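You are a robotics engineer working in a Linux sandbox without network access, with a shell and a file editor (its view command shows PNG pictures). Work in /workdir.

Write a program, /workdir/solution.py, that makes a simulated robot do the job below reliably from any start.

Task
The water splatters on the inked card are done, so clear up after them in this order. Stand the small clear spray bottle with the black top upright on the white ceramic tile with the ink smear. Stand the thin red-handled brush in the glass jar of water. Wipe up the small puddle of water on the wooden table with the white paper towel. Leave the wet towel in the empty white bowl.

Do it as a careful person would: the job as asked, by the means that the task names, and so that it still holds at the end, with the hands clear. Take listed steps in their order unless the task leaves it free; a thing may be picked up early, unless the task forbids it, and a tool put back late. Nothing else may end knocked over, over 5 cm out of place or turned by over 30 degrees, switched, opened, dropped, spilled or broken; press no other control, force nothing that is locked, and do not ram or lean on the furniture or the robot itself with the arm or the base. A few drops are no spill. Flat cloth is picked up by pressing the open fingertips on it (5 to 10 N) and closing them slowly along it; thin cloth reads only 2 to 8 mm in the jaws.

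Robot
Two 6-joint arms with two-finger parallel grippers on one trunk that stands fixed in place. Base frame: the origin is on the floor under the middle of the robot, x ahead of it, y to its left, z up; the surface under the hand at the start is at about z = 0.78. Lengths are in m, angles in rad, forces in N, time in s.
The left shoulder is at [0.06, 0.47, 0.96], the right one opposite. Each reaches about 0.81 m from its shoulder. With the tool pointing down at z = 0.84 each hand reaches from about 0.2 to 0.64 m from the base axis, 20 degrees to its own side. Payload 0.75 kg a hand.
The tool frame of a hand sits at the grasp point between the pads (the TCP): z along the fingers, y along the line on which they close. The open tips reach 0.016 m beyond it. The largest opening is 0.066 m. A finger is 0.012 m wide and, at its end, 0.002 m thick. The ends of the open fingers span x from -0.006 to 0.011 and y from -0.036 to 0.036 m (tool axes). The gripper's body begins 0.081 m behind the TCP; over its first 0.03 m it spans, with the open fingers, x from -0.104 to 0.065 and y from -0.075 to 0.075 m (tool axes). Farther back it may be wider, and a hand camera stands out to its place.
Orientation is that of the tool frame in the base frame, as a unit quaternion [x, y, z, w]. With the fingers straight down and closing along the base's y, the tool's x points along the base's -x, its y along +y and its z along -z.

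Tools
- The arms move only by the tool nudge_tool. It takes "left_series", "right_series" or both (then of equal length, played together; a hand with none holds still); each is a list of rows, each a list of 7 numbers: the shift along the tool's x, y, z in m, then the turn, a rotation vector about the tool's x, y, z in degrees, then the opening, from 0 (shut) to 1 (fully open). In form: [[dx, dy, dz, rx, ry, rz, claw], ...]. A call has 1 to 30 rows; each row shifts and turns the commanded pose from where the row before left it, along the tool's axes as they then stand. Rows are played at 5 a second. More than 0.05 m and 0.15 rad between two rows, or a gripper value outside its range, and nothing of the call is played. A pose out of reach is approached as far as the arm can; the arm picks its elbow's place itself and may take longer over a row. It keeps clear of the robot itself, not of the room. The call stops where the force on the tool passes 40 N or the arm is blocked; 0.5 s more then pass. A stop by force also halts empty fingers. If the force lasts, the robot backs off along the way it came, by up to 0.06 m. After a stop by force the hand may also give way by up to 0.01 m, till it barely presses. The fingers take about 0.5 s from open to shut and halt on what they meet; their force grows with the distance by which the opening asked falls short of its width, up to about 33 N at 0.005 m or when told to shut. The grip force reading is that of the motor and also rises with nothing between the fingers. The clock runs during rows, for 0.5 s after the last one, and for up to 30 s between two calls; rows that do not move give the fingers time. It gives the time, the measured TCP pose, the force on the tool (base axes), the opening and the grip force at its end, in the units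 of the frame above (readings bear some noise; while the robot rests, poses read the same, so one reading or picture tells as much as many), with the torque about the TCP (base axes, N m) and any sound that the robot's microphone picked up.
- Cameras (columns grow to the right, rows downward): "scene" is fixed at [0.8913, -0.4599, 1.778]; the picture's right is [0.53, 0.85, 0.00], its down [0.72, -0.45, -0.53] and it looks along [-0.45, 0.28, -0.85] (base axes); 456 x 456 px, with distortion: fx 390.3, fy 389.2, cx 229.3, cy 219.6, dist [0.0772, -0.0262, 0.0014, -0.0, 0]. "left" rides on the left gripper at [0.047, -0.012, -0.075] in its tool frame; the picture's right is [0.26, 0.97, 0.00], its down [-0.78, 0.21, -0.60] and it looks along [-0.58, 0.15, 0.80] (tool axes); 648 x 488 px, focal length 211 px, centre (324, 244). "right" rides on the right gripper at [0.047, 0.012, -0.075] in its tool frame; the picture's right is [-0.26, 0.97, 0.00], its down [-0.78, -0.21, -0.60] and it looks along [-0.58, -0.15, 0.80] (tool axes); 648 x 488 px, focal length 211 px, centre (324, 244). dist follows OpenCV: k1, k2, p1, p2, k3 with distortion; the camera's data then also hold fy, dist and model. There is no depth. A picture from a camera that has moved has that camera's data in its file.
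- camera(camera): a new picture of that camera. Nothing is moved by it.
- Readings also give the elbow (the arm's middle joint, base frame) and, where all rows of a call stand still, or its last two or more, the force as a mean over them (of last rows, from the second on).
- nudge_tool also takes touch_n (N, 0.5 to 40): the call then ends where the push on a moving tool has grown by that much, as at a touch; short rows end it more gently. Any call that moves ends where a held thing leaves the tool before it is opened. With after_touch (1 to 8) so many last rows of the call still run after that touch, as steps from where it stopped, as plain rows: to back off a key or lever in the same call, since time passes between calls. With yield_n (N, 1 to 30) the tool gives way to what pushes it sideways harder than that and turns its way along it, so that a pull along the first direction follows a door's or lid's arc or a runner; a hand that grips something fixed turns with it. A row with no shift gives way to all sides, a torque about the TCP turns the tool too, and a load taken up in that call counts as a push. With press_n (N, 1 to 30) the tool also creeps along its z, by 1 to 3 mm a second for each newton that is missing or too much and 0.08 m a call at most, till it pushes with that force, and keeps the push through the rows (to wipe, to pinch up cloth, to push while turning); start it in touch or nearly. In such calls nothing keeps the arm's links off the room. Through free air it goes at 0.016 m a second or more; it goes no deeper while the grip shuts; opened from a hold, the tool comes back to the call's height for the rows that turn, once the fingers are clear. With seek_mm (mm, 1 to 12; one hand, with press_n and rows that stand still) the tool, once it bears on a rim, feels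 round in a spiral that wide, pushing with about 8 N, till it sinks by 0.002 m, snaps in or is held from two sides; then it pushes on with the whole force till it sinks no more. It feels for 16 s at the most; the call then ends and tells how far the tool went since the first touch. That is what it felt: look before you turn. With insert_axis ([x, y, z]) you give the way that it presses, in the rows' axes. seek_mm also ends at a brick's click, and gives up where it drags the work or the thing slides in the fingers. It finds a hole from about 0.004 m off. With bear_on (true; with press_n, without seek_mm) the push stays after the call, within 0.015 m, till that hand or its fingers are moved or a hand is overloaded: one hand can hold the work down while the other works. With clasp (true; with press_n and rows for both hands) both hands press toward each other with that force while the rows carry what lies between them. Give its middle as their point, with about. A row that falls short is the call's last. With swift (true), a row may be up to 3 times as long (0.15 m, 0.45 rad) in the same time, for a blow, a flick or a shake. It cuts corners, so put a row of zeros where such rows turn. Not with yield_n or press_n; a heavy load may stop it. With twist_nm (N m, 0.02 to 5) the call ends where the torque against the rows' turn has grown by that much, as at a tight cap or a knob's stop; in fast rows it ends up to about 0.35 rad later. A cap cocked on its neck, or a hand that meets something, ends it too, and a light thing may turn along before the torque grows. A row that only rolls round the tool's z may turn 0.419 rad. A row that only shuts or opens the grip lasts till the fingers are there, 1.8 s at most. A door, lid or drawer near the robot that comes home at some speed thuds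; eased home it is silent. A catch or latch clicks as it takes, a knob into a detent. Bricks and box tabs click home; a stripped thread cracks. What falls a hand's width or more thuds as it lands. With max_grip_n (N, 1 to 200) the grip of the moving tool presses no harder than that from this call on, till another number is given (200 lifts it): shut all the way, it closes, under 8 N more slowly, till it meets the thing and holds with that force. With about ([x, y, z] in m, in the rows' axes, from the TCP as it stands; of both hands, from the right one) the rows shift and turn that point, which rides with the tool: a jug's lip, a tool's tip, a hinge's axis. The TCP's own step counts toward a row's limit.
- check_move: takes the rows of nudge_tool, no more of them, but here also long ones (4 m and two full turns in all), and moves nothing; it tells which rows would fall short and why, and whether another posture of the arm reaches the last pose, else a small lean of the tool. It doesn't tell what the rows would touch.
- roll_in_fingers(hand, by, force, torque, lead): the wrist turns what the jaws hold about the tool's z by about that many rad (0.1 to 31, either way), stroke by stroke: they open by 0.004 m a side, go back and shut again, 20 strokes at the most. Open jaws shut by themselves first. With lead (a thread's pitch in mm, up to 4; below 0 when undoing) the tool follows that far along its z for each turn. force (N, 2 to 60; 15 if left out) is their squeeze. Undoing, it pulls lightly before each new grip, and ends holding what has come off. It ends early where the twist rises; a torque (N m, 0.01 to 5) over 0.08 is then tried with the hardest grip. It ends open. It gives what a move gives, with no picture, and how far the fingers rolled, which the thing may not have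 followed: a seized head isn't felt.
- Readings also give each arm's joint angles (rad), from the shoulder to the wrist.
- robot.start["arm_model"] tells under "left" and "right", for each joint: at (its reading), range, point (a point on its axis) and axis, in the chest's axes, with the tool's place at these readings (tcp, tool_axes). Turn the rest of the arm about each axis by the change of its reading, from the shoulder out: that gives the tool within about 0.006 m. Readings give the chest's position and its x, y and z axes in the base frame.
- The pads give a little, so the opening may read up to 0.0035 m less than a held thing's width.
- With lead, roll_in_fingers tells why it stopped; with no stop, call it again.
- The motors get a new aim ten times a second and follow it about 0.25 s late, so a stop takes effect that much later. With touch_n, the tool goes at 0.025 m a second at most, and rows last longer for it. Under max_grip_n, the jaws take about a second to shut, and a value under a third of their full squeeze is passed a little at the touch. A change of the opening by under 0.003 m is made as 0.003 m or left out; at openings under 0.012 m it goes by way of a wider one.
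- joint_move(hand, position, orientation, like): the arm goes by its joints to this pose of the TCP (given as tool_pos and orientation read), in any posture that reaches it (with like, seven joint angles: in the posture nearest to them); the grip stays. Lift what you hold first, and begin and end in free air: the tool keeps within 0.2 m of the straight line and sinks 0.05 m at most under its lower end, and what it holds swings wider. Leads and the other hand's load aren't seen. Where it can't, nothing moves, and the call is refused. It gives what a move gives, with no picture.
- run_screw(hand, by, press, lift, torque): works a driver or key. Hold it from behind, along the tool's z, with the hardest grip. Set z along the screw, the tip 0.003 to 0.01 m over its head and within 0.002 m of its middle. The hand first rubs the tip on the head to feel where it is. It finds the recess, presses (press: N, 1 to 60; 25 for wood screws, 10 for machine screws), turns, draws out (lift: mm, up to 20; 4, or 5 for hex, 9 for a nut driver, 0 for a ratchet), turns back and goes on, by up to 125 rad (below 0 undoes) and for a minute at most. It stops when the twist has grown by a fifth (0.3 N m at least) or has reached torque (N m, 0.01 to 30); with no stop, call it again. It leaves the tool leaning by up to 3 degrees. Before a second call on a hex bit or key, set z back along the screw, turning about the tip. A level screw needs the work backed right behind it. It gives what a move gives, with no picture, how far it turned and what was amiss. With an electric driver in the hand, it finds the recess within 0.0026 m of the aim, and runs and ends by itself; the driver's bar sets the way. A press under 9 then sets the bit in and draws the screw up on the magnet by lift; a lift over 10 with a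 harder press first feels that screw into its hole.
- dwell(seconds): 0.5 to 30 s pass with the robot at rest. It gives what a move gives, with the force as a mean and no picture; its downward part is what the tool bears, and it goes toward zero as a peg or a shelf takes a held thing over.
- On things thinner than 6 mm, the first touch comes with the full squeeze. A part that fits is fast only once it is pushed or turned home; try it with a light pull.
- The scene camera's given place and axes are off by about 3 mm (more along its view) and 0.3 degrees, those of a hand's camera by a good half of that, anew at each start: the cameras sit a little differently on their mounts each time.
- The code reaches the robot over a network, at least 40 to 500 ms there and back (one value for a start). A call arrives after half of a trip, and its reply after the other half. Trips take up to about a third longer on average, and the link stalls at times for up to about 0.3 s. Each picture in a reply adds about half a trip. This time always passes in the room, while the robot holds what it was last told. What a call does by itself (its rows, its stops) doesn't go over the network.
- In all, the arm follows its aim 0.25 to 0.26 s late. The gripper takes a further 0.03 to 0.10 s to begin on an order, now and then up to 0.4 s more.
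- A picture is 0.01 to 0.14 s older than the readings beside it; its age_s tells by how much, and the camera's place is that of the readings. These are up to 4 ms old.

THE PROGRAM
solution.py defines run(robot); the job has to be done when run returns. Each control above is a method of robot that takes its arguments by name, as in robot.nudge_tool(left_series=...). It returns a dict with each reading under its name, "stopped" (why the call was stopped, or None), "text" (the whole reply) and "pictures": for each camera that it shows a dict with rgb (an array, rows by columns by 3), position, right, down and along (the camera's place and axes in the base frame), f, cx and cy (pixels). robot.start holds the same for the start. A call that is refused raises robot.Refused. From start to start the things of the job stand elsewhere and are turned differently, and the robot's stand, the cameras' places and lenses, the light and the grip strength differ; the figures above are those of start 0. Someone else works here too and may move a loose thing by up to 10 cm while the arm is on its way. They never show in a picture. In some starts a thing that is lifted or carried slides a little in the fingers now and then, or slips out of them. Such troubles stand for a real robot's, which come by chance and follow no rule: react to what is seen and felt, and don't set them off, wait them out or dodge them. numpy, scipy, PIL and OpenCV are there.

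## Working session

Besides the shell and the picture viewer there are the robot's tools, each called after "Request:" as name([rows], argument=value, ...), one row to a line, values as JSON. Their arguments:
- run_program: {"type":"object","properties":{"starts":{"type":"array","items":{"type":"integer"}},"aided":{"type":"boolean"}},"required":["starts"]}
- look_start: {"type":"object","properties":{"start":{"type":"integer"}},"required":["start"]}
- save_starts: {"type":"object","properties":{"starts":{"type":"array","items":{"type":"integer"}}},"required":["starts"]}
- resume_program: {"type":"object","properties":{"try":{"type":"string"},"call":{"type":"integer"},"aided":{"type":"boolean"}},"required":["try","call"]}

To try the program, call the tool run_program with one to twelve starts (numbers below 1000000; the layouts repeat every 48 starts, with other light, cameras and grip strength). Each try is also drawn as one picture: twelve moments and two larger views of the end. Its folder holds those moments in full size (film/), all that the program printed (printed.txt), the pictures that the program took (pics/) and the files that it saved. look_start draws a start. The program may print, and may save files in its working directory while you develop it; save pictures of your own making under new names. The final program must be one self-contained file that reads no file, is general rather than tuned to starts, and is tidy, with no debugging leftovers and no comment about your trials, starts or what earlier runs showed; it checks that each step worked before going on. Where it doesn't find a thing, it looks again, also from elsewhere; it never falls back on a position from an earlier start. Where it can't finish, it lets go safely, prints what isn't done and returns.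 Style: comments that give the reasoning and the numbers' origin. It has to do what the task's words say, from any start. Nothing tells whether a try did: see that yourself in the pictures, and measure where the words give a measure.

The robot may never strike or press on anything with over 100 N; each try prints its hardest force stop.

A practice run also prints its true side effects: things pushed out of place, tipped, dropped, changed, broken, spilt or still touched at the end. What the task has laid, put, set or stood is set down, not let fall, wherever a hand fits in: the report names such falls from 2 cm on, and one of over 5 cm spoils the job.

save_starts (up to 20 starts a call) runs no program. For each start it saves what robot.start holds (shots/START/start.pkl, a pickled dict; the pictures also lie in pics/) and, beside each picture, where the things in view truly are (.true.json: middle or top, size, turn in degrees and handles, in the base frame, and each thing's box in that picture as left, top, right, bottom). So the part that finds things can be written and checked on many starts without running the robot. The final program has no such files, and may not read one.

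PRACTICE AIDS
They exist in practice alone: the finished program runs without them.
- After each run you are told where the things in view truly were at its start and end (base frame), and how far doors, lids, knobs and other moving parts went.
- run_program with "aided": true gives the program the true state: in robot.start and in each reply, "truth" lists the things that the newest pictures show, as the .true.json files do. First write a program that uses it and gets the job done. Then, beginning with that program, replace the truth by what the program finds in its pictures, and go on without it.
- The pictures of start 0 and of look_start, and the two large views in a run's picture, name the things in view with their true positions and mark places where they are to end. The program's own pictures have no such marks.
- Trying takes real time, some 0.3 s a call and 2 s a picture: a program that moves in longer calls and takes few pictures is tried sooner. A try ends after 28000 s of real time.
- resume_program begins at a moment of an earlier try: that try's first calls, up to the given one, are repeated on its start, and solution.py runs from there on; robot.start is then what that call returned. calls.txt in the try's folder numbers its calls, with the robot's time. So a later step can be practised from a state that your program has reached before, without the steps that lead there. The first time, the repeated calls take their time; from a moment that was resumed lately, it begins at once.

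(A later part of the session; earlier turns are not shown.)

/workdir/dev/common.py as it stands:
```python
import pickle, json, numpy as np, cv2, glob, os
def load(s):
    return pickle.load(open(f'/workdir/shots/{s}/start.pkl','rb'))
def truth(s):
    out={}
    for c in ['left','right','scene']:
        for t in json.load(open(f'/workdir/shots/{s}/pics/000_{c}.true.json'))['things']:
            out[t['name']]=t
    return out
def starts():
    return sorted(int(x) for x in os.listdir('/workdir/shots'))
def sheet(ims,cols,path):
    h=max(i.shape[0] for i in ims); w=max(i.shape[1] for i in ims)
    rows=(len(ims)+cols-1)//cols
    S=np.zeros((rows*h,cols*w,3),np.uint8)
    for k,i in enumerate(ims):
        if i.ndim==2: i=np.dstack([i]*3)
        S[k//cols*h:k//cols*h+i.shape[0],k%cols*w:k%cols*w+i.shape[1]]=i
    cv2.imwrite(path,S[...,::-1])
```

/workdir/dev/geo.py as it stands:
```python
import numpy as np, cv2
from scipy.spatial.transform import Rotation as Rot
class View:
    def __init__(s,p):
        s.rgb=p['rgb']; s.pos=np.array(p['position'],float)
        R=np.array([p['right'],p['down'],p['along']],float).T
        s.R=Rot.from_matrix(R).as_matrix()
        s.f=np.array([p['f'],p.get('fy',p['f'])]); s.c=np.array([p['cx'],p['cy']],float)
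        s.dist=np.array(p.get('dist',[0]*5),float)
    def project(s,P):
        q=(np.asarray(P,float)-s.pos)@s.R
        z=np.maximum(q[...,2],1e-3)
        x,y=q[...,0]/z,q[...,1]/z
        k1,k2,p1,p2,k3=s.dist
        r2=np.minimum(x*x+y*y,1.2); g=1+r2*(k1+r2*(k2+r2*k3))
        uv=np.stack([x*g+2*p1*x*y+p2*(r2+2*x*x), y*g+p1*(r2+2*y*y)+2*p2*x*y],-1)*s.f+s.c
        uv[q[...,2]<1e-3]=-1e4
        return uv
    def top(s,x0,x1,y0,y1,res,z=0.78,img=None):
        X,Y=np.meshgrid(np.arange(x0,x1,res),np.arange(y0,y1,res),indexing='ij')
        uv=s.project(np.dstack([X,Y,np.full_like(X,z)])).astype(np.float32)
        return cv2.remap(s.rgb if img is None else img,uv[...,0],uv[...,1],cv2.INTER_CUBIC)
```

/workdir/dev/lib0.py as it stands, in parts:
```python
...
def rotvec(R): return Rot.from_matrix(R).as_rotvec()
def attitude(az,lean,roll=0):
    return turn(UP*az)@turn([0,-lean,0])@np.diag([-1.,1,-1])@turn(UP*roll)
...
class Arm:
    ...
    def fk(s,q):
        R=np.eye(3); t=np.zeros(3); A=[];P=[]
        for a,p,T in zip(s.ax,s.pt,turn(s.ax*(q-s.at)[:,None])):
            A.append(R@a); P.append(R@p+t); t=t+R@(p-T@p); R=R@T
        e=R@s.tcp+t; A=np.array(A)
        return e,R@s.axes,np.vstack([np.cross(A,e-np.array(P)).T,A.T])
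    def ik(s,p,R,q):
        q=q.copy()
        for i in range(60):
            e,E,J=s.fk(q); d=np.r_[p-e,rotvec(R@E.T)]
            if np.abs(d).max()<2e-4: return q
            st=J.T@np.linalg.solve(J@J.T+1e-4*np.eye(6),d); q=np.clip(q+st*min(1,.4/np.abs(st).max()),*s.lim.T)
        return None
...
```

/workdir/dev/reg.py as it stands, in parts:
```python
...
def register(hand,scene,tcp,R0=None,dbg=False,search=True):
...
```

```bash
cd /workdir/dev; grep hold ../runs/005_start0/printed.txt | cut -c1-170; head -3 ../runs/005_start0/printed.txt; cat > t1.py <<'E'
from reg import *; from common import *; import sys
np.set_printoptions(precision=1,suppress=True,linewidth=200)
L=pickle.load(open(sys.argv[1]+'/log.pkl','rb'))
sc=View(L[0]['pic'])
for e in L[1:]:
    if e['cam']=='scene': continue
    x,q,sd=register(View(e['pic']),sc,e['p'])
    print(e['tag'].ljust(34),'base',np.degrees(x[:3]),'tool',np.degrees(e['R'].T@x[:3]),'off',x[3:]*1000,'q %.2f'%q,np.degrees(sd[:3]).max().round(1),sd[3:]*1000)
E
python3 t1.py ../runs/005_start0
```

```text
 12.3 r hold p [ 0.2957 -0.4006  1.0502] err [-4.3 -0.6  0.2] [-0.3  0.2 -0.1] q [ 0.28 -0.37  1.98  0.01  1.54  0.28] F [-9.9 -4.8 -6.1] o 0.066 0.0  
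 14.9 r hold p [ 0.3475 -0.3015  0.9987] err [-2.5 -1.5 -1.3] [-0.1  0.3 -0.1] q [ 0.53 -0.06  1.85  0.    1.36  0.52] F [-11.   -7.9  -3.6] o 0.066 0.0  
 18.9 r hold p [ 0.3488 -0.3007  1.0003] err [-1.2 -0.7  0.3] [-0.2 -0.3  0.4] q [ 0.53 -0.06  1.84  0.    1.36 -0.69] F [-4.9 -2.7 -1. ] o 0.066 0.0  
 23.1 r hold p [ 0.4477 -0.2995  1.0005] err [-2.3  0.5  0.5] [ 0.1 -0.1  0.3] q [ 0.41  0.23  1.47  0.    1.44 -2.03] F [-10.9  -3.9  -2.5] o 0.066 0.0  
 26.3 r hold p [ 0.4968 -0.2987  1.0016] err [-3.2  1.3  1.6] [ 0.5 -0.2  0.2] q [ 0.37  0.39  1.22  0.01  1.53 -2.94] F [-19.5  -6.8  -6.5] o 0.066 0.1  
 31.9 r hold p [ 0.3526 -0.3013  0.9951] err [ 2.6 -1.3 -4.9] [-0.7  0.6  0.1] q [ 0.52 -0.04  1.83  0.    1.36 -0.7 ] F [14.7  7.1  3.1] o 0.066 0.2  
 38.2 r hold p [ 0.3988 -0.2018  1.0015] err [-1.2 -1.8  1.5] [-0.1  0.1 -0.2] q [0.67 0.26 1.43 0.   1.45 1.89] F [-13.5 -11.6  -6.2] o 0.066 0.1  
 41.8 r hold p [ 0.4979 -0.1983  1.0017] err [-2.1  1.7  1.7] [ 0.1  0.  -0.2] q [0.56 0.59 0.9  0.   1.65 2.82] F [-22.8 -13.6  -8.9] o 0.066 0.2  
 47.6 r hold p [ 0.3017 -0.0998  0.9372] err [  1.7   0.2 -12.8] [1.5 0.8 0.6] q [ 0.99  0.35  1.5  -0.    1.32  1.  ] F [11.8 17.2  0.5] o 0.066 0.1  
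 50.1 r hold p [ 0.3034 -0.0964  0.8549] err [3.4 3.6 4.9] [-0.5 -0.5  0.3] q [0.99 0.45 1.64 0.   1.04 1.  ] F [1.  3.4 6. ] o 0.066 0.0  
 53.9 r hold p [ 0.2988 -0.3473  0.836 ] err [-1.2  2.7 -4. ] [-0.   0.8  0.2] q [0.47 0.03 2.37 0.01 0.75 0.35] F [11.1  7.4 -5.7] o 0.066 0.0  
 58.3 r hold p [ 0.2979 -0.348   0.8414] err [-2.1  2.   1.4] [ 0.4 -0.1 -0.1] q [ 0.16 -0.01  2.5   0.7   0.7  -1.97] F [-10.6   0.    2.6] o 0.066 0.1  
 63.0 r hold p [ 0.2968 -0.3007  0.9721] err [-3.2 -0.7  2.1] [-0.2 -0.1  0.1] q [ 0.62 -0.18  2.07  0.    1.25  0.62] F [-9.2 -7.8 -4. ] o 0.066 0.1  
 66.8 r hold p [ 0.5466 -0.198   0.9698] err [-3.4  2.  -0.2] [-0.2 -0.1  0.3] q [ 0.51  0.83  0.56  0.    1.74 -0.01] F [-29.4 -15.5  -8.8] o 0.066 0.0  
 69.6 r hold p [ 0.6466 -0.2482  0.9254] err [ -3.4   1.8 -24.6] [-0.3  2.3  0. ] q [ 0.36  0.7   1.03 -0.    0.92  0.01] F [27.8 11.1  0.2] o 0.066 0.1  
 72.0 r hold p [ 0.7189 -0.2494  0.9211] err [-1.1  0.6  1.1] [-0.2  0.3  0.1] q [ 0.31  0.78  1.06  0.07  0.43 -0.09] F [-9.9 -2.2  3.4] o 0.066 0.0  
 74.1 r hold p [ 0.7575 -0.2471  0.8959] err [-2.5  2.9 -4.1] [-0.3  0.8 -0.1] q [ 0.31  0.93  0.96  0.01  0.22 -0.01] F [-24.6  -7.8   3.3] o 0.066 0.1  
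 76.4 r hold p [ 0.7776 -0.2473  0.8758] err [-2.4  2.7 -4.2] [-0.2  0.7  0.2] q [0.3  1.03 0.87 0.   0.11 0.  ] F [-27.8  -9.1   4.7] o 0.066 0.1  
 78.2 r hold p [ 0.79   -0.2475  0.8763] err [ 0.   2.5 -3.7] [-0.1  0.5  0.5] q [ 0.3   1.1   0.75  0.03  0.18 -0.03] F [-33.   -7.4   3.7] o 0.066 0.1  
 82.4 r hold p [ 0.5028 -0.2999  0.9866] err [  2.8   0.1 -13.4] [-0.3  1.4  0.2] q [0.37 0.31 1.41 0.   1.28 0.02] F [16.6  5.8 -0.2] o 0.066 0.0  
  5.4 l  p [0.1996 0.6177 1.093 ] err [-0.4 -2.3 -7. ] [1.1 1.1 0.6] q [-0.83 -0.5   1.93  0.02  1.73 -0.04] F [-5.  -7.5 -6.7] o 0.066 0.1  
  8.8 r  p [ 0.2488 -0.5968  1.0977] err [-1.2  3.2 -2.3] [-0.8  0.2 -0.3] q [-0.6  -0.42  1.86  0.01  1.71 -0.01] F [ -6.6   6.4 -10.1] o 0.066 0.0  
['stopped', 'text', 'taken', 'truth', 'pictures']
([0.3, -0.4, 1.05], 0, 0)          base [-7.7  0.2  5.6] tool [ 7.7  0.3 -5.6] off [ 9.5 -8.3 -2.8] q 0.80 0.1 [0.7 0.8 0.5]
([0.35, -0.3, 1.0], 0, 0)          base [-7.4 -1.2  6.7] tool [ 7.5 -1.2 -6.7] off [11.9 -3.4 -2.5] q 0.71 0.1 [0.6 0.5 0.5]
([0.35, -0.3, 1.0], 70, 0)         base [-7.9 -1.7  6.6] tool [ 4.3  6.9 -6.6] off [ 8.2  2.  -2.9] q 0.69 0.1 [0.5 0.6 0.6]
([0.45, -0.3, 1.0], 140, 0)        base [-7.8 -0.7  6.1] tool [-5.5  5.6 -6.1] off [ 3.5  3.8 -4.6] q 0.87 0.1 [0.5 0.3 0.2]
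([0.5, -0.3, 1.0], 190, 0)         base [-8.2 -0.8  5.4] tool [-8.3 -0.6 -5.4] off [-0.6  4.7 -4.6] q 0.70 0.1 [0.6 0.5 0.2]
([0.35, -0.3, 1.0], 70, 0)         base [-7.8 -1.6  6.7] tool [ 4.3  6.9 -6.6] off [ 7.9  1.9 -3.2] q 0.69 0.1 [0.5 0.5 0.5]
([0.4, -0.2, 1.0], -70, 0)         base [-7.5 -2.5  5.7] tool [ 0.2 -7.9 -5.7] off [ 7.4 -0.7 -4.8] q 0.73 0.2 [0.6 0.8 0.4]
([0.5, -0.2, 1.0], -130, 0)        base [-7.6 -2.1  4.3] tool [-6.5 -4.5 -4.3] off [-0.3  2.8 -5.5] q 0.64 0.1 [0.5 0.5 0.3]
([0.3, -0.1, 0.95], 0, 0)          base [-6.1 -4.3  7. ] tool [ 6.1 -4.6 -6.8] off [12.4  2.  -5.5] q 0.82 0.1 [0.3 0.5 0.4]
([0.3, -0.1, 0.85], 0, 0)          base [-5.7 -3.7  8.5] tool [ 5.6 -3.6 -8.6] off [10.6  1.5 -4.7] q 0.78 0.1 [0.2 0.4 0.3]
([0.3, -0.35, 0.84], 7, 0)         base [-6.1 -0.3 10.5] tool [  6.2   0.5 -10.4] off [ 6.4  0.1 -4.5] q 0.61 0.1 [0.2 0.3 0.3]
([0.3, -0.35, 0.84], 90, 25)       base [-4.  -0.9 10.9] tool [ -3.8   3.9 -10.3] off [-12.9   6.1  -9.5] q 0.60 0.2 [0.3 0.4 0.3]
([0.3, -0.3, 0.97], 0, 0)          base [-7.1 -1.8  7.5] tool [ 7.1 -1.8 -7.5] off [12.8 -4.1 -2.8] q 0.70 0.1 [0.5 0.6 0.6]
([0.55, -0.2, 0.97], 30, 0)        base [-7.6 -1.4  3.4] tool [ 7.3  2.6 -3.4] off [ 4.2  6.6 -6.2] q 0.73 0.1 [0.5 0.3 0.3]
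([0.65, -0.25, 0.95], 20, 30)      base [-9.4 -1.4  5.6] tool [ 5.6  1.9 -9.3] off [ 2.3 14.  -8.2] q 0.76 0.2 [0.5 0.2 0.3]
([0.72, -0.25, 0.92], 20, 50)      base [-10.2  -2.1   5.7] tool [  2.3   1.6 -11.5] off [-0.7 25.3 -8.9] q 0.86 0.1 [0.4 0.3 0.3]
([0.76, -0.25, 0.9], 17.5, 60)     base [-10.6  -1.9   5.4] tool [  0.8   1.4 -11.9] off [-0.3 31.3 -8.1] q 0.71 0.2 [0.5 0.3 0.4]
([0.78, -0.25, 0.88], 17, 65)      base [-0.4  1.4  5.4] tool [-4.9  1.5 -2.3] off [ 2.6 11.8  3.3] q 0.45 0.4 [0.8 0.7 0.7]
([0.79, -0.25, 0.88], 17, 65)      base [-1.4 -2.7  2.4] tool [-1.2 -2.2 -3. ] off [-5.  17.4 -5.5] q 0.32 0.4 [0.7 0.7 0.6]
([0.5, -0.3, 1.0], 20, 10)         base [-8.3 -0.4  6.1] tool [ 7.   2.5 -7.2] off [ 7.9  4.3 -4.1] q 0.73 0.2 [0.5 0.4 0.4]
```

```bash
cd /workdir/dev; cat > t2.py <<'E'
from reg import *; from common import *; import sys
from lib0 import Arm, turn, rotvec
np.set_printoptions(precision=1,suppress=True,linewidth=200)
L=pickle.load(open(sys.argv[1]+'/log.pkl','rb'))
sc=View(L[0]['pic']); A=Arm(None,'right',load(0))
D=[]
for e in L[1:]:
    x,q,sd=register(View(e['pic']),sc,e['p'])
    if q>0.55: D.append((e,x))
from scipy.optimize import least_squares
def pred(t,e):
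    p,R,J=A.fk(e['q']); dq=t[:6].copy(); dq[1]+=-t[12]*J[2,1]; dq[2]+=-t[13]*J[2,2]; dq[4]+=-t[14]*J[2,4]; dq[3]+=-t[14]*J[2,3]
    p2,R2,_=A.fk(e['q']+dq)
    return np.r_[rotvec(R2@R.T),p2-p+t[6:9]+R@t[9:12]]
def res(t):
    return np.concatenate([(pred(t,e)-x)/np.r_[[.005]*3,[.002]*3] for e,x in D]+[t/np.r_[[.1]*6,[.03]*3,[.003]*3,[.03]*3]])
t=least_squares(res,np.zeros(15)).x
print(np.degrees(t[:6]),t[6:12]*1e3,np.degrees(t[12:]))
for e,x in D:
    r=x-pred(t,e); print(e['tag'].ljust(34),np.degrees(r[:3]),r[3:]*1e3)
E
python3 t2.py ../runs/005_start0
```

```text
[ 1.8  0.8  0.3 -7.6  1.6 -3.3] [ 2.7 14.8 -0.6 -3.  -1.3  0.6] [-0.2 -1.3 -2.1]
([0.3, -0.4, 1.05], 0, 0)          [ 0.2 -0.   0.3] [ 1.9 -2.5 -0.4]
([0.35, -0.3, 1.0], 0, 0)          [0.2 0.4 0.1] [ 1.6 -1.3  1. ]
([0.35, -0.3, 1.0], 70, 0)         [-0.3 -0.  -0. ] [-1.4  0.4  0.6]
([0.45, -0.3, 1.0], 140, 0)        [0.  0.1 0.1] [ 0.6 -0.  -0.1]
([0.5, -0.3, 1.0], 190, 0)         [-0.4 -0.3  0.1] [-0.5  1.9  0.5]
([0.35, -0.3, 1.0], 70, 0)         [-0.3 -0.  -0. ] [-1.5  0.4  0.4]
([0.4, -0.2, 1.0], -70, 0)         [-0.1  0.3 -0.2] [-0.1  0.6 -0.3]
([0.5, -0.2, 1.0], -130, 0)        [ 0.1 -0.1 -0.1] [-1.8  0.8 -0. ]
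([0.3, -0.1, 0.95], 0, 0)          [-0.1  0.4 -0.1] [-1.  -0.8 -0.9]
([0.3, -0.1, 0.85], 0, 0)          [-0.   0.5 -0.3] [-0.1 -2.   0.6]
([0.3, -0.35, 0.84], 7, 0)         [-0.4 -0.2 -0.2] [ 1.6 -1.4 -0.4]
([0.3, -0.35, 0.84], 90, 25)       [-0.  -1.1 -0.5] [ 0. -5. -1.]
([0.3, -0.3, 0.97], 0, 0)          [0.1 0.4 0.1] [ 0.9 -1.8  0.3]
([0.55, -0.2, 0.97], 30, 0)        [ 0.   0.2 -0.3] [-1.7  1.7 -0.1]
([0.65, -0.25, 0.95], 20, 30)      [-0.2 -0.1 -0.3] [-1.2  2.9 -1.3]
([0.72, -0.25, 0.92], 20, 50)      [-0.4 -0.5 -0.3] [-0.4  2.4 -0.3]
([0.76, -0.25, 0.9], 17.5, 60)     [-0.5 -0.3 -0.4] [1.7 2.4 0.2]
([0.5, -0.3, 1.0], 20, 10)         [-0.1  0.3  0. ] [1.5 1.4 1.1]
```

```bash
cd /workdir/dev; cat > t3.py <<'E'
from common import *; import sys
from lib0 import *
np.set_printoptions(precision=1,suppress=True,linewidth=200)
L=pickle.load(open(sys.argv[1]+'/log.pkl','rb'))
A=Arm(None,'right',load(0)); last=L[0]['q']
for e in L[1:]:
    p,az,lean=eval(e['tag']); q=A.ik(np.array(p),attitude(np.radians(az),np.radians(lean)),e['q'])
    print(e['tag'].ljust(34),'move',np.degrees(q-last).round(0),'err',np.degrees(e['q']-q)); last=q
E
python3 t3.py ../runs/005_start0; python3 -c "
from common import *
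L=pickle.load(open('../runs/005_start0/log.pkl','rb'))
sheet([L[i]['pic']['rgb'] for i in [2,10,11,12,15,17]],3,'a.png')"
```

```text
([0.3, -0.4, 1.05], 0, 0)          move [ 51.   4.   6.  -1. -10.  17.] err [-0.2 -0.8  0.6  0.4  0.3 -0.2]
([0.35, -0.3, 1.0], 0, 0)          move [ 14.  17.  -8.   0. -10.  14.] err [-0.2 -0.4  0.6  0.1 -0.1 -0.2]
([0.35, -0.3, 1.0], 70, 0)         move [  0.   0.  -0.  -0.  -0. -70.] err [-0.2 -0.3  0.2  0.2  0.   0.2]
([0.45, -0.3, 1.0], 140, 0)        move [ -7.  17. -21.  -0.   5. -77.] err [ 0.  -0.4  0.5  0.2 -0.   0.3]
([0.5, -0.3, 1.0], 190, 0)         move [ -2.   9. -14.   0.   5. -52.] err [ 0.1 -0.5  0.5  0.5  0.1  0.3]
([0.35, -0.3, 1.0], 70, 0)         move [  9. -26.  36.  -0. -10. 129.] err [-0.5  1.  -0.3  0.1  0.2 -0.5]
([0.4, -0.2, 1.0], -70, 0)         move [  8.  18. -24.   0.   6. 148.] err [-0.1 -0.5  0.5 -0.  -0.1 -0.2]
([0.5, -0.2, 1.0], -130, 0)        move [ -7.  19. -30.  -0.  11.  53.] err [ 0.3 -0.4  0.2  0.1  0.1  0.1]
([0.3, -0.1, 0.95], 0, 0)          move [  25.  -16.   35.    0.  -19. -105.] err [-0.1  1.9 -0.5 -0.1  0.3  0.6]
([0.3, -0.1, 0.85], 0, 0)          move [ -0.   7.   9.   0. -16.  -0.] err [-0.1  0.  -1.  -0.   0.5  0.2]
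([0.3, -0.35, 0.84], 7, 0)         move [-30. -25.  41.  -0. -16. -37.] err [ 0.4  1.  -0.4  0.4  0.1  0.4]
([0.3, -0.35, 0.84], 90, 25)       move [ -18.   -1.    6.   40.   -2. -133.] err [ 0.5 -0.8  0.7  0.4 -0.4  0.1]
([0.3, -0.3, 0.97], 0, 0)          move [ 27. -10. -24. -40.  31. 148.] err [ 0.2 -0.8  0.4  0.1  0.3  0.3]
([0.55, -0.2, 0.97], 30, 0)        move [ -6.  58. -88.  -0.  30. -36.] err [ 0.2 -1.   1.9  0.2 -1.   0.6]
([0.65, -0.25, 0.95], 20, 30)      move [ -8. -11.  28.  -0. -48.   2.] err [ 0.1  1.8  0.6  0.2 -0.1 -0.1]
([0.72, -0.25, 0.92], 20, 50)      move [ -3.   7.   2.   4. -29.  -5.] err [-0.  -0.2  0.   0.4  0.5 -0.3]
([0.76, -0.25, 0.9], 17.5, 60)     move [ -1.   8.  -6.  -3. -12.   4.] err [ 0.3  0.1  0.2  0.4  0.6 -0.2]
([0.78, -0.25, 0.88], 17, 65)      move [-0.  6. -5. -0. -6.  0.] err [0.3 0.  0.3 0.1 0.4 0.2]
([0.79, -0.25, 0.88], 17, 65)      move [-0.  3. -6.  2.  3. -2.] err [ 0.2  0.7 -0.9  0.2  1.   0.2]
([0.5, -0.3, 1.0], 20, 10)         move [  5. -46.  37.  -2.  64.   3.] err [-0.2  1.8 -0.3  0.3 -0.1 -0.1]
```

View /workdir/dev/a.png

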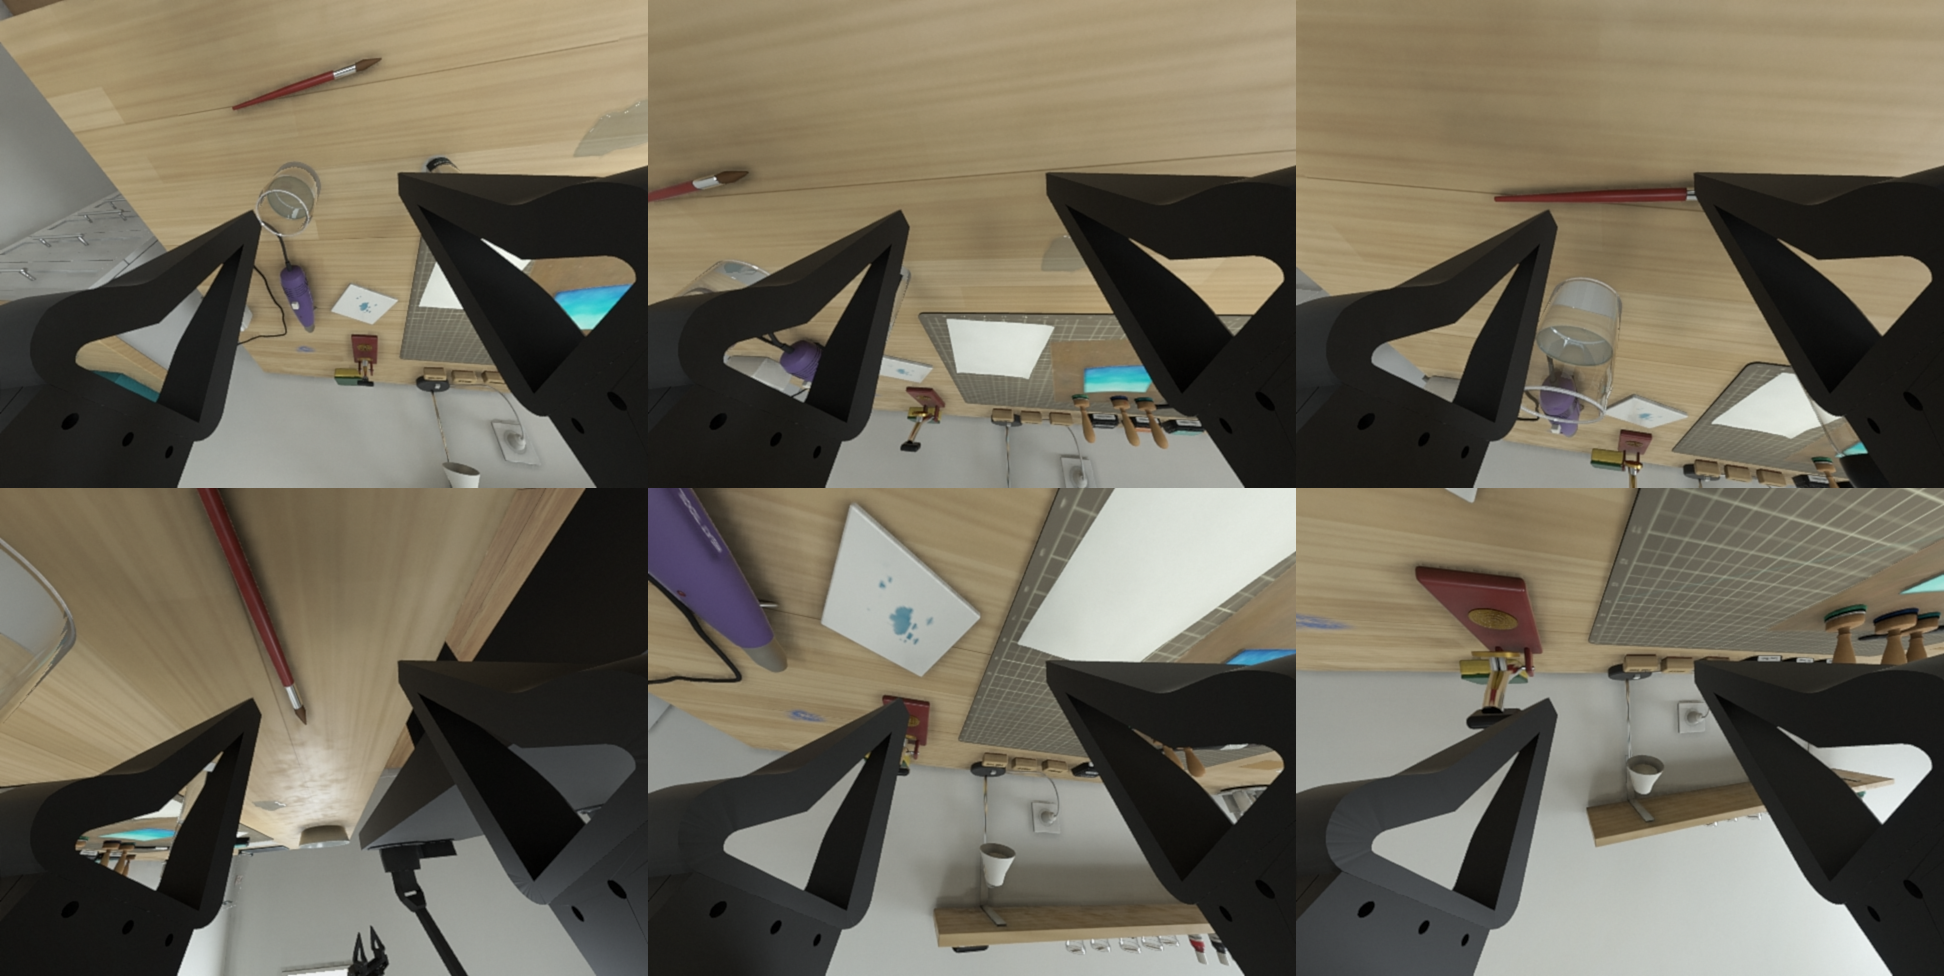

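```bash
cd /workdir/dev; cat > core.py <<'E'
import copy

import cv2
import numpy as np
from scipy import ndimage
from scipy.spatial.transform import Rotation

TABLE = 0.78
UP = np.array([0.0, 0.0, 1.0])
DEG = np.pi / 180
FULL_OPENING = 0.066


class Trouble(Exception):
    """A step did not go as planned."""


def turn(vector):
    return Rotation.from_rotvec(vector).as_matrix()


def turn_of(matrix):
    return Rotation.from_matrix(matrix).as_rotvec()


def attitude(heading, lean, roll=0.0):
    """Tool axes with the fingers leaning from straight down toward heading; jaws level."""
    return turn(UP * heading) @ turn([0, -lean, 0]) @ np.diag([-1.0, 1, -1]) @ turn(UP * roll)


def at(xy, z):
    return np.array([xy[0], xy[1], z])


def blur(image, sigma):
    return cv2.GaussianBlur(np.asarray(image, np.float32), (0, 0), sigma)


def disc(size):
    return cv2.getStructuringElement(cv2.MORPH_ELLIPSE, (size, size))


def grow(mask, size):
    return cv2.dilate(mask.astype(np.uint8), disc(size)) > 0


def shrink(mask, size):
    return cv2.erode(mask.astype(np.uint8), disc(size)) > 0


class View:
    """A picture with the place and the lens of its camera."""

    def __init__(self, picture):
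        self.rgb = picture["rgb"]
        self.place = np.array(picture["position"], float)
        self.axes = Rotation.from_matrix(np.transpose([picture[k] for k in ("right", "down", "along")])).as_matrix()
        self.focal = np.array([picture["f"], picture.get("fy", picture["f"])])
        self.centre = np.array([picture["cx"], picture["cy"]], float)
        self.dist = np.array(picture.get("dist", np.zeros(5)), float)

    def project(self, points):
        local = (points - self.place) @ self.axes
        depth = np.maximum(local[..., 2], 1e-3)
        x, y = local[..., 0] / depth, local[..., 1] / depth
        k1, k2, p1, p2, k3 = self.dist
        r2 = np.minimum(x * x + y * y, 1.2)
        gain = 1 + r2 * (k1 + r2 * (k2 + r2 * k3))
        pixels = np.stack([x * gain + 2 * p1 * x * y + p2 * (r2 + 2 * x * x),
                           y * gain + p1 * (r2 + 2 * y * y) + 2 * p2 * x * y], -1) * self.focal + self.centre
        return np.where(local[..., 2:] > 1e-3, pixels, -1e4).astype(np.float32)

    def rays(self, pixels):
        flat = (pixels - self.centre) / self.focal
        return np.concatenate([flat, np.ones_like(flat[..., :1])], -1) @ self.axes.T

    def sample(self, image, points):
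        return cv2.remap(np.asarray(image, np.float32), self.project(points), None, cv2.INTER_LINEAR)

    def dark(self):
        value = blur(self.rgb.max(2), 1)
        return value < 0.4 * np.percentile(value, 85)

    def moved(self, change, pivot):
        view = copy.copy(self)
        rotation = turn(change[3:])
        view.place, view.axes = pivot + change[:3] + rotation @ (self.place - pivot), rotation @ self.axes
        return view


def log_colour(rgb):
    r, g, b = np.moveaxis(np.log(rgb.astype(np.float32) + 12), -1, 0)
    return np.dstack([(r + g + b) / 3, 1.5 * (r - b), 2 * (r - g)])


def align(view, scene, pivot, doubt):
    scale = 3
    height, width = np.array(view.rgb.shape[:2]) // scale
    def reduced(image):
        return cv2.resize(np.asarray(image, np.float32)[:height * scale, :width * scale], (width, height), interpolation=cv2.INTER_AREA)
    def detail(image, mask, sigma):
        fine, coarse = (blur(image * mask[..., None], s) / (blur(mask, s)[..., None] + 1e-4) for s in (sigma, 4 * sigma))
        return fine - coarse
    seen, known = log_colour(reduced(view.rgb)), log_colour(scene.rgb)
    free = reduced(grow(shrink(view.dark(), 7), 15)) < 0.01
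    scene_free = ~grow(shrink(scene.dark(), 3), 7)
    pixels = np.dstack(np.meshgrid(np.arange(width), np.arange(height))) * scale + (scale - 1) / 2
    change, prior = np.zeros(6), np.linalg.inv(doubt)
    levels = [5] * 6 + [3] * 6 if np.trace(doubt[3:, 3:]) > (2 * DEG) ** 2 else [2.5] * 3
    for sigma in levels + [1.5] * 5 + [1] * 7:
        trial = view.moved(change, pivot)
        rays = trial.rays(pixels)
        points = trial.place + rays * ((TABLE - trial.place[2]) / np.minimum(rays[..., 2:], -1e-3))
        mask = (free & (rays[..., 2] < -0.15 * np.linalg.norm(rays, axis=2)) & (points[..., 0] > 0.2) & (points[..., 0] < 0.98)
                & (scene.sample(scene_free, points) > 0.99))
        inner = shrink(mask, 3)
        if inner.sum() < 1500:
            return change, None, 0.0
        a, b = detail(seen, mask, sigma), detail(scene.sample(known, points), mask, sigma)
        down, right = (g[inner][..., None] for g in np.gradient((a + b) / 2, axis=(0, 1)))
        local = (points[inner] - trial.place) @ trial.axes
        du, dv = (view.focal[i] / scale * (trial.axes[:, i] - trial.axes[:, 2] * local[:, [i]] / local[:, 2:]) / local[:, 2:] for i in (0, 1))
        slope = right * du[:, None] + down * dv[:, None]
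        jacobian = np.concatenate([slope, np.cross((points[inner] - pivot - change[:3])[:, None], slope)], 2)
        misfit = blur(((a - b) ** 2).sum(2) * mask, 2 * sigma)[inner] / blur(mask, 2 * sigma)[inner]
        weighted = (jacobian / ((misfit + 0.02 ** 2) * 12 * sigma ** 2)[:, None, None]).reshape(-1, 6)
        information = weighted.T @ jacobian.reshape(-1, 6)
        change = change + 1.3 * np.linalg.solve(information + prior, weighted.T @ (a - b)[inner].ravel() - prior @ change)
    a, b = np.tanh(a[inner] / 0.15).ravel(), np.tanh(b[inner] / 0.15).ravel()
    return change, np.linalg.inv(information + prior), a @ b / np.sqrt((a @ a) * (b @ b))


class Arm:
    JOINTS = [0, 1, 3, 4, 5, 6]

    def __init__(self, robot, side):
        self.robot, self.side = robot, side
        start = robot.start
        model = start["arm_model"][side]
        chest = np.array(start["chest position"])
        self.zero, self.limits, self.hinges, self.pins = (np.array(model[k])[self.JOINTS] for k in ("at", "range", "axis", "point"))
        self.hinges /= np.linalg.norm(self.hinges, axis=1, keepdims=True)
        self.pins += chest
        self.shoulder = self.pins[1]
        self.zero_pose = np.array(model["tcp"]) + chest, Rotation.from_matrix(np.transpose(model["tool_axes"])).as_matrix()
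        self.faults = np.zeros(15)
        self.doubt = np.diag(np.r_[np.array([1.5, 1.5, 1.5, 4, 3, 3]) * DEG, [1.5 * DEG] * 3, [0.012] * 3, [0.002] * 3] ** 2)
        self.claw = 1.0
        self.read(start)
        self.aim = self.read_pose
        self.goal = self.joints
        self.trim = np.zeros(3)

    def read(self, reply):
        self.joints = np.array(reply[self.side + "_joint angles"])[self.JOINTS]
        self.opening = reply[self.side + "_opening"]
        self.read_pose = np.array(reply[self.side + "_tool_pos"]), Rotation.from_quat(reply[self.side + "_orientation"]).as_matrix()

    def nominal(self, joints):
        axes, shift, hinges, pins = np.eye(3), np.zeros(3), [], []
        for hinge, pin, rotation in zip(self.hinges, self.pins, turn(self.hinges * (joints - self.zero)[:, None])):
            hinges.append(axes @ hinge)
            pins.append(axes @ pin + shift)
            axes, shift = axes @ rotation, shift + axes @ (pin - rotation @ pin)
        tcp = axes @ self.zero_pose[0] + shift
        return tcp, axes @ self.zero_pose[1], np.hstack([np.cross(hinges, tcp - np.array(pins)), hinges]).T

    def actual(self, joints, faults=None):
        faults = self.faults if faults is None else faults
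        lever = self.nominal(joints)[2][2]
        give = np.array([0, faults[6], faults[7], faults[8], faults[8], 0])
        tcp, axes, jacobian = self.nominal(joints + faults[:6] - give * lever)
        return tcp + faults[9:12], axes, jacobian

    def pose(self):
        return self.actual(self.joints)[:2]

    def solve(self, tcp, axes, joints):
        for _ in range(40):
            now, now_axes, jacobian = self.actual(joints)
            miss = np.r_[tcp - now, turn_of(axes @ now_axes.T)]
            if np.abs(miss).max() < 3e-4:
                return joints
            step = jacobian.T @ np.linalg.solve(jacobian @ jacobian.T + 1e-4 * np.eye(6), miss)
            joints = np.clip(joints + step * min(1, 0.5 / np.abs(step).max()), *self.limits.T)
        return None

    def bearing(self, point):
        return np.arctan2(point[1] - self.shoulder[1], point[0] - self.shoulder[0])

    def posture(self, tcp, axes):
        joints = np.array([(self.bearing(tcp - 0.2 * axes[:, 2])) * self.hinges[0, 2], 0.3, 1.5, 0, 1.0, 0])
        now_axes = self.actual(joints)[1]
        across = now_axes.T @ axes
        joints[5] = np.arctan2(across[1, 0] - across[0, 1], across[0, 0] + across[1, 1]) * np.sign(self.hinges[5] @ self.zero_pose[1][:, 2])
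        return self.solve(tcp, axes, np.clip(joints, *self.limits.T))

    def play(self, rows, tag='', **options):
        reply = self.robot.nudge_tool(**{self.side + "_series": np.array(rows).tolist()}, **options)
        self.read(reply)
        tcp, axes = self.aim
        for row in rows:
            tcp, axes = tcp + axes @ row[:3], axes @ turn(np.array(row[3:6]) * DEG)
        self.aim = tcp, axes
        r=reply; n=self.side
        print('%5.1f'%r['clock'],n[0],tag,len(rows),options or '','p',self.pose()[0].round(4),'err',np.round((self.read_pose[0]-tcp)*1e3,1),np.round(turn_of(axes.T@self.read_pose[1])/DEG,1),'q',np.round(self.joints,2),'F',np.round(r.get(n+'_mean force',r[n+'_force']),0),'o',self.opening,r[n+'_gripper_force'],r['stopped'] or '', [l for l in r['text'].split('\n') if not l.startswith(('left','right','chest','clock','stopped'))] or '')
        if reply["stopped"] or "press_n" in options:
            self.aim = self.read_pose[0], axes
            self.trim = np.zeros(3)
            self.goal = self.solve(self.pose()[0], self.actual(self.goal)[1], self.joints)
        return reply

    def move(self, tcp, axes=None, step=0.025, claw=None, tag='', **options):
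        here, here_axes, _ = self.actual(self.goal)
        axes = here_axes if axes is None else axes
        end = self.posture(tcp, axes)
        if end is None:
            raise Trouble("out of reach")
        self.claw = self.claw if claw is None else claw
        count = int(max(np.linalg.norm(tcp - here) / step, np.abs(end - self.goal).max() / 0.1, np.linalg.norm(turn_of(here_axes.T @ axes)) / 0.1)) + 1
        rows, joints, (last, last_axes) = [], self.goal, self.aim
        for part in np.arange(1, count + 1) / count:
            between = self.goal + part * (end - self.goal)
            joints = self.solve(here + part * (tcp - here), self.actual(between)[1], between)
            point, point_axes, _ = self.nominal(between if joints is None else joints)
            point = point + self.trim
            rows.append(np.r_[last_axes.T @ (point - last), turn_of(last_axes.T @ point_axes) / DEG, self.claw])
            last, last_axes = point, point_axes
        self.goal = end
        for first in range(0, count, 30):
            reply = self.play(rows[first:first + 30], tag, **options)
            if reply["stopped"]:
                break
        return reply

    def hold(self, rows=1, claw=None, tag='hold', **options):
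        self.claw = self.claw if claw is None else claw
        return self.play([np.r_[np.zeros(6), self.claw]] * rows, tag, **options)

    def settle(self, within=0.002, tries=4):
        tcp, axes, _ = self.actual(self.goal)
        for _ in range(tries):
            miss = tcp - self.pose()[0]
            if np.linalg.norm(miss) < within:
                break
            self.trim = self.trim + miss
            self.move(tcp, axes, tag='settle')

    def look(self, scene):
        reply=self.robot.camera(camera=self.side)
        view = View(reply["pictures"][self.side])
        read_tcp, read_axes = self.read_pose
        mount, mount_axes = read_axes.T @ (view.place - read_tcp), read_axes.T @ view.axes
        tcp, axes = self.pose()
        view.place, view.axes = tcp + axes @ (mount + self.faults[12:]), axes @ mount_axes
        effect = []
        for nudge in np.eye(15) * 1e-4:
            other, other_axes, _ = self.actual(self.joints, self.faults + nudge)
            effect.append(np.r_[other - tcp + axes @ nudge[12:], turn_of(other_axes @ axes.T)] / 1e-4)
        effect = np.transpose(effect)
        expected = effect @ self.doubt @ effect.T + np.diag([0.0015 ** 2] * 3 + [(0.4 * DEG) ** 2] * 3)
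        change, spread, match = align(view, scene, tcp, 4 * expected)
        LOG.append(dict(cam=self.side,pic=reply['pictures'][self.side],view=view.moved(change,tcp),q=self.joints,p=read_tcp,R=read_axes,open=self.opening,truth=reply.get('truth'),match=match))
        print('      look',self.side,'match %.2f'%match,(change[:3]*1e3).round(1),(change[3:]/DEG).round(1),'chi',None if spread is None else round(change@np.linalg.solve(expected+4*spread,change),1))
        if match < 0.5:
            return view
        gain = self.doubt @ effect.T @ np.linalg.inv(expected + 4 * spread)
        self.faults = self.faults + gain @ change
        self.doubt = self.doubt - gain @ effect @ self.doubt
        return view.moved(change, tcp)

import pickle
np.set_printoptions(precision=4,suppress=True,linewidth=250)
LOG=[]
def dump():
    for e in LOG:
        if 'view' in e: v=e.pop('view'); e['place'],e['axes']=v.place,v.axes
    pickle.dump(LOG,open('log.pkl','wb'))
def scene_pic(robot):
    r=robot.camera(camera='scene'); LOG.append(dict(cam='scene',pic=r['pictures']['scene'],truth=r.get('truth')))
    return View(r['pictures']['scene']),{t['name']:t for t in r.get('truth') or []}
E
cat > e1.py <<'E'
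def run(robot):
    try: main(robot)
    finally: dump()
def main(robot):
    R=Arm(robot,'right'); L=Arm(robot,'left')
    sc=View(robot.start['pictures']['scene']); L.look(sc)
    R.move(np.array([0.25,-0.6,1.1]),attitude(-0.6,0))
    sc,T=scene_pic(robot)
    c=np.array(T['paper towel']['centre']); y0=c[1]-0.096
    az=L.bearing(c); r=np.linalg.norm((c-L.shoulder)[:2]); lean=np.arcsin(np.clip((r-0.57)/0.2,0,1)); print('lean',lean/DEG)
    A=attitude(az,lean); u=np.array([np.cos(az),np.sin(az),0])
    L.move(c-0.1*u+UP*0.18,attitude(az,lean/2)); L.look(sc)
    L.move(c+UP*0.06,A); L.settle(); L.look(sc)
    L.move(c+UP*0.025,A,step=0.006)
    down=(A.T@-UP).tolist()
    L.hold(10,press_n=6,insert_axis=down); L.look(sc)
    L.play([np.r_[np.zeros(6),x] for x in np.linspace(1,0,15)]+[np.zeros(7)]*2,press_n=6,insert_axis=down); L.claw=0
    L.look(sc)
    L.move(c+UP*0.06,A,step=0.01); scene_pic(robot)
    L.move(c+UP*0.18-0.05*u,A,step=0.02); _,T=scene_pic(robot); print(T.get('paper towel')); L.look(sc)
    pud=np.array([0.40,y0+0.18,TABLE]); B=attitude(L.bearing(pud),0)
    L.move(pud+UP*0.17,B); _,T=scene_pic(robot); print(T.get('paper towel')); L.look(sc)
    L.move(pud+UP*0.04,B,step=0.015); L.hold(10,press_n=4);  _,T=scene_pic(robot); print(T.get('paper towel')); L.look(sc)
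    pts=[np.zeros(2)]+[0.025*np.array([np.cos(a),np.sin(a)]) for a in np.arange(0,4*np.pi,0.5)]+[np.zeros(2)]
    L.play([np.r_[b-a,0,0,0,0,0] for a,b in zip(pts,pts[1:])],press_n=4); _,T=scene_pic(robot); print(T.get('paper towel'))
    L.move(pud+UP*0.2,B)
    b=np.array(T['water dish']['centre']); B=attitude(L.bearing(b),0)
    L.move(at(b,0.99),B); _,T=scene_pic(robot); print(T.get('paper towel')); L.look(sc)
    L.move(at(b,0.83),B,step=0.012); _,T=scene_pic(robot); print(T.get('paper towel')); L.look(sc)
    L.hold(3,claw=0.7)
    L.move(at(b,0.99),B); _,T=scene_pic(robot); print(T.get('paper towel')); L.look(sc)
    L.move(pud+UP*0.15,attitude(L.bearing(pud),0),claw=1); L.look(sc)
E
cat core.py e1.py > ../solution.py
```

```text
(no output)
```

Request:
run_program(starts=[1], aided=true)

```text
start 1: the program ran to its end; ended at 67 s after 43 calls; force stops 0; side effects: none; picture: runs/006_start1/film.png
truly, at the start (base frame, m): mister bottle middle [0.42, 0.0, 0.831], turned -90.0 degrees; palette tile middle [0.576, -0.116, 0.783], turned -155.0 degrees; round brush middle [0.336, -0.222, 0.784], turned 85.0 degrees; water jar middle [0.439, -0.084, 0.823], turned -16.0 degrees; paper towel middle [0.62, 0.096, 0.784], its own corners [[0.525, 0.174, 0.785], [0.512, 0.037, 0.784], [0.716, 0.017, 0.785], [0.729, 0.154, 0.787]], 100% lying open; water dish middle [0.289, 0.473, 0.803], turned -162.0 degrees; spray button middle [0.42, 0.0, 0.904], slid to -0.0 (shut 0.0, open 0.006); spray top middle [0.42, 0.0, 0.843], turned -90.0 degrees; heat tool switch middle [0.65, -0.23, 0.834], slid to 0.0 (shut 0.0, open 0.012); heat tool middle [0.687, -0.23, 0.805], turned -90.0 degrees
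truly, at the end (base frame, m): mister bottle middle [0.42, 0.0, 0.831], turned -90.0 degrees; palette tile middle [0.576, -0.116, 0.783], turned -155.0 degrees; round brush middle [0.336, -0.222, 0.784], turned 85.0 degrees; water jar middle [0.439, -0.084, 0.823], turned -16.0 degrees; paper towel middle [0.284, 0.484, 0.812], its own corners [[0.212, 0.53, 0.805], [0.233, 0.448, 0.789], [0.375, 0.44, 0.83], [0.293, 0.505, 0.794]], 39% lying open; water dish middle [0.289, 0.473, 0.803], turned -162.0 degrees; spray button middle [0.42, 0.0, 0.904], slid to -0.0 (shut 0.0, open 0.006); spray top middle [0.42, 0.0, 0.843], turned -90.0 degrees; card offcut middle [0.566, 0.437, 0.783], its own corners [[0.579, 0.481, 0.783], [0.522, 0.425, 0.783], [0.554, 0.393, 0.783], [0.61, 0.45, 0.783]], 100% lying open; craft sheet middle [0.721, 0.306, 0.783], its own corners [[0.541, 0.385, 0.783], [0.574, 0.175, 0.784], [0.901, 0.226, 0.783], [0.868, 0.437, 0.783]], 100% lying open; inked card middle [0.721, 0.309, 0.784], its own corners [[0.641, 0.346, 0.785], [0.664, 0.241, 0.786], [0.801, 0.271, 0.786], [0.778, 0.377, 0.785]], 100% lying open; grid mat middle [0.742, 0.315, 0.781], turned -90.0 degrees; ink pad lid middle [0.59, 0.518, 0.8], turned 73.0 degrees; ink pad middle [0.59, 0.518, 0.792], turned 73.0 degrees
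truly, parts that move: spray button slides from 0 (shut) to 6 (open) mm: -0 at the start, -0 to -0 on the way, -0 at the end; heat tool switch slides from 0 (shut) to 12 (open) mm: 0 at the start, 0 to 0 on the way, 0 at the end; embossing press lever turns from -18 (shut) to 0 (open) degrees: -18 at the start, -18 to -18 on the way, -18 at the end
s_n': 4} p [0.3908 0.1802 0.7968] err [-6.7 -2.4  0.1] [ 0.2 -1.  -0. ] q [ 0.71  0.55  1.69 -0.    0.89  0.02] F [-17.  10.  14.] o 0.0022 4.3  
{'name': 'paper towel', 'centre': [0.384, 0.189, 0.791], 'corners': [[0.444, 0.22, 0.78], [0.331, 0.274, 0.824], [0.308, 0.208, 0.78], [0.423, 0.09, 0.781]], 'top_z': 0.826, 'own_corners': [[0.331, 0.274, 0.824], [0.308, 0.208, 0.78], [0.423, 0.09, 0.781], [0.444, 0.22, 0.78]], 'lies_open': 0.48}
 50.8 l  8  p [0.4034 0.1846 0.956 ] err [  2.9   4.9 -24.2] [0.1 1.6 0.2] q [ 0.69  0.37  1.41 -0.01  1.4  -0.  ] F [-3. -0. -8.] o 0.002 4.1  
 54.0 l  13  p [0.2962 0.4766 0.9782] err [  7.1   3.4 -12.3] [0.8 0.4 0.1] q [-0.03 -0.35  2.21  0.    1.31  0.  ] F [13. -0.  0.] o 0.002 4.1  
{'name': 'paper towel', 'centre': [0.282, 0.476, 0.963], 'corners': [[0.376, 0.473, 0.953], [0.184, 0.503, 1.0], [0.196, 0.473, 0.993], [0.382, 0.44, 0.945]], 'top_z': 1.006, 'own_corners': [[0.184, 0.503, 1.0], [0.231, 0.465, 0.909], [0.382, 0.44, 0.945], [0.295, 0.491, 0.898]], 'lies_open': 0.34}
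      look left match 0.23 [-1.4  2.2  1.6] [0.1 0.2 0. ] chi 1.6
 58.0 l  14  p [0.2964 0.4749 0.8236] err [ 6.9  1.9 -6.7] [ 0.8 -0.4 -0. ] q [-0.02 -0.01  2.5   0.01  0.66 -0.  ] F [ 2. -2.  7.] o 0.0022 4.2  
{'name': 'paper towel', 'centre': [0.286, 0.48, 0.815], 'corners': [[0.358, 0.495, 0.826], [0.216, 0.526, 0.816], [0.231, 0.451, 0.789], [0.381, 0.449, 0.824]], 'top_z': 0.854, 'own_corners': [[0.216, 0.526, 0.816], [0.231, 0.451, 0.789], [0.381, 0.449, 0.824], [0.293, 0.504, 0.795]], 'lies_open': 0.38}
      look left match 0.24 [-1.8  3.5  0. ] [-0.2  0.6 -0.1] chi 4.3
 60.4 l hold 3  p [0.2961 0.4753 0.8228] err [ 6.9  2.2 -7.3] [ 0.9 -0.4  0.1] q [-0.02 -0.01  2.5   0.02  0.66 -0.01] F [ 0. -1. -1.] o 0.0463 0.2  
 62.4 l  7  p [0.2898 0.4774 0.9724] err [  0.4   4.4 -18. ] [1.  1.1 0.3] q [-0.03 -0.36  2.24  0.01  1.3  -0.01] F [ 1. -2. -9.] o 0.0463 0.0  
{'name': 'paper towel', 'centre': [0.284, 0.484, 0.812], 'corners': [[0.359, 0.489, 0.825], [0.212, 0.53, 0.805], [0.233, 0.448, 0.789], [0.375, 0.44, 0.83]], 'top_z': 0.849, 'own_corners': [[0.212, 0.53, 0.805], [0.233, 0.448, 0.789], [0.375, 0.44, 0.83], [0.293, 0.505, 0.794]], 'lies_open': 0.39}
      look left match 0.24 [-1.2  1.5  0.9] [0.2 0.5 0. ] chi 2.0
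 66.4 l  13  p [0.4031 0.1896 0.924 ] err [ 2.7  9.3 -6.3] [ 0.2 -0.2 -0.4] q [ 0.68  0.37  1.52 -0.    1.26 -0.  ] F [-12.  12.  -4.] o 0.0661 0.1  
      look left match 0.78 [1.1 0.4 0.6] [-0.2  0.3  0.2] chi 1.1
```

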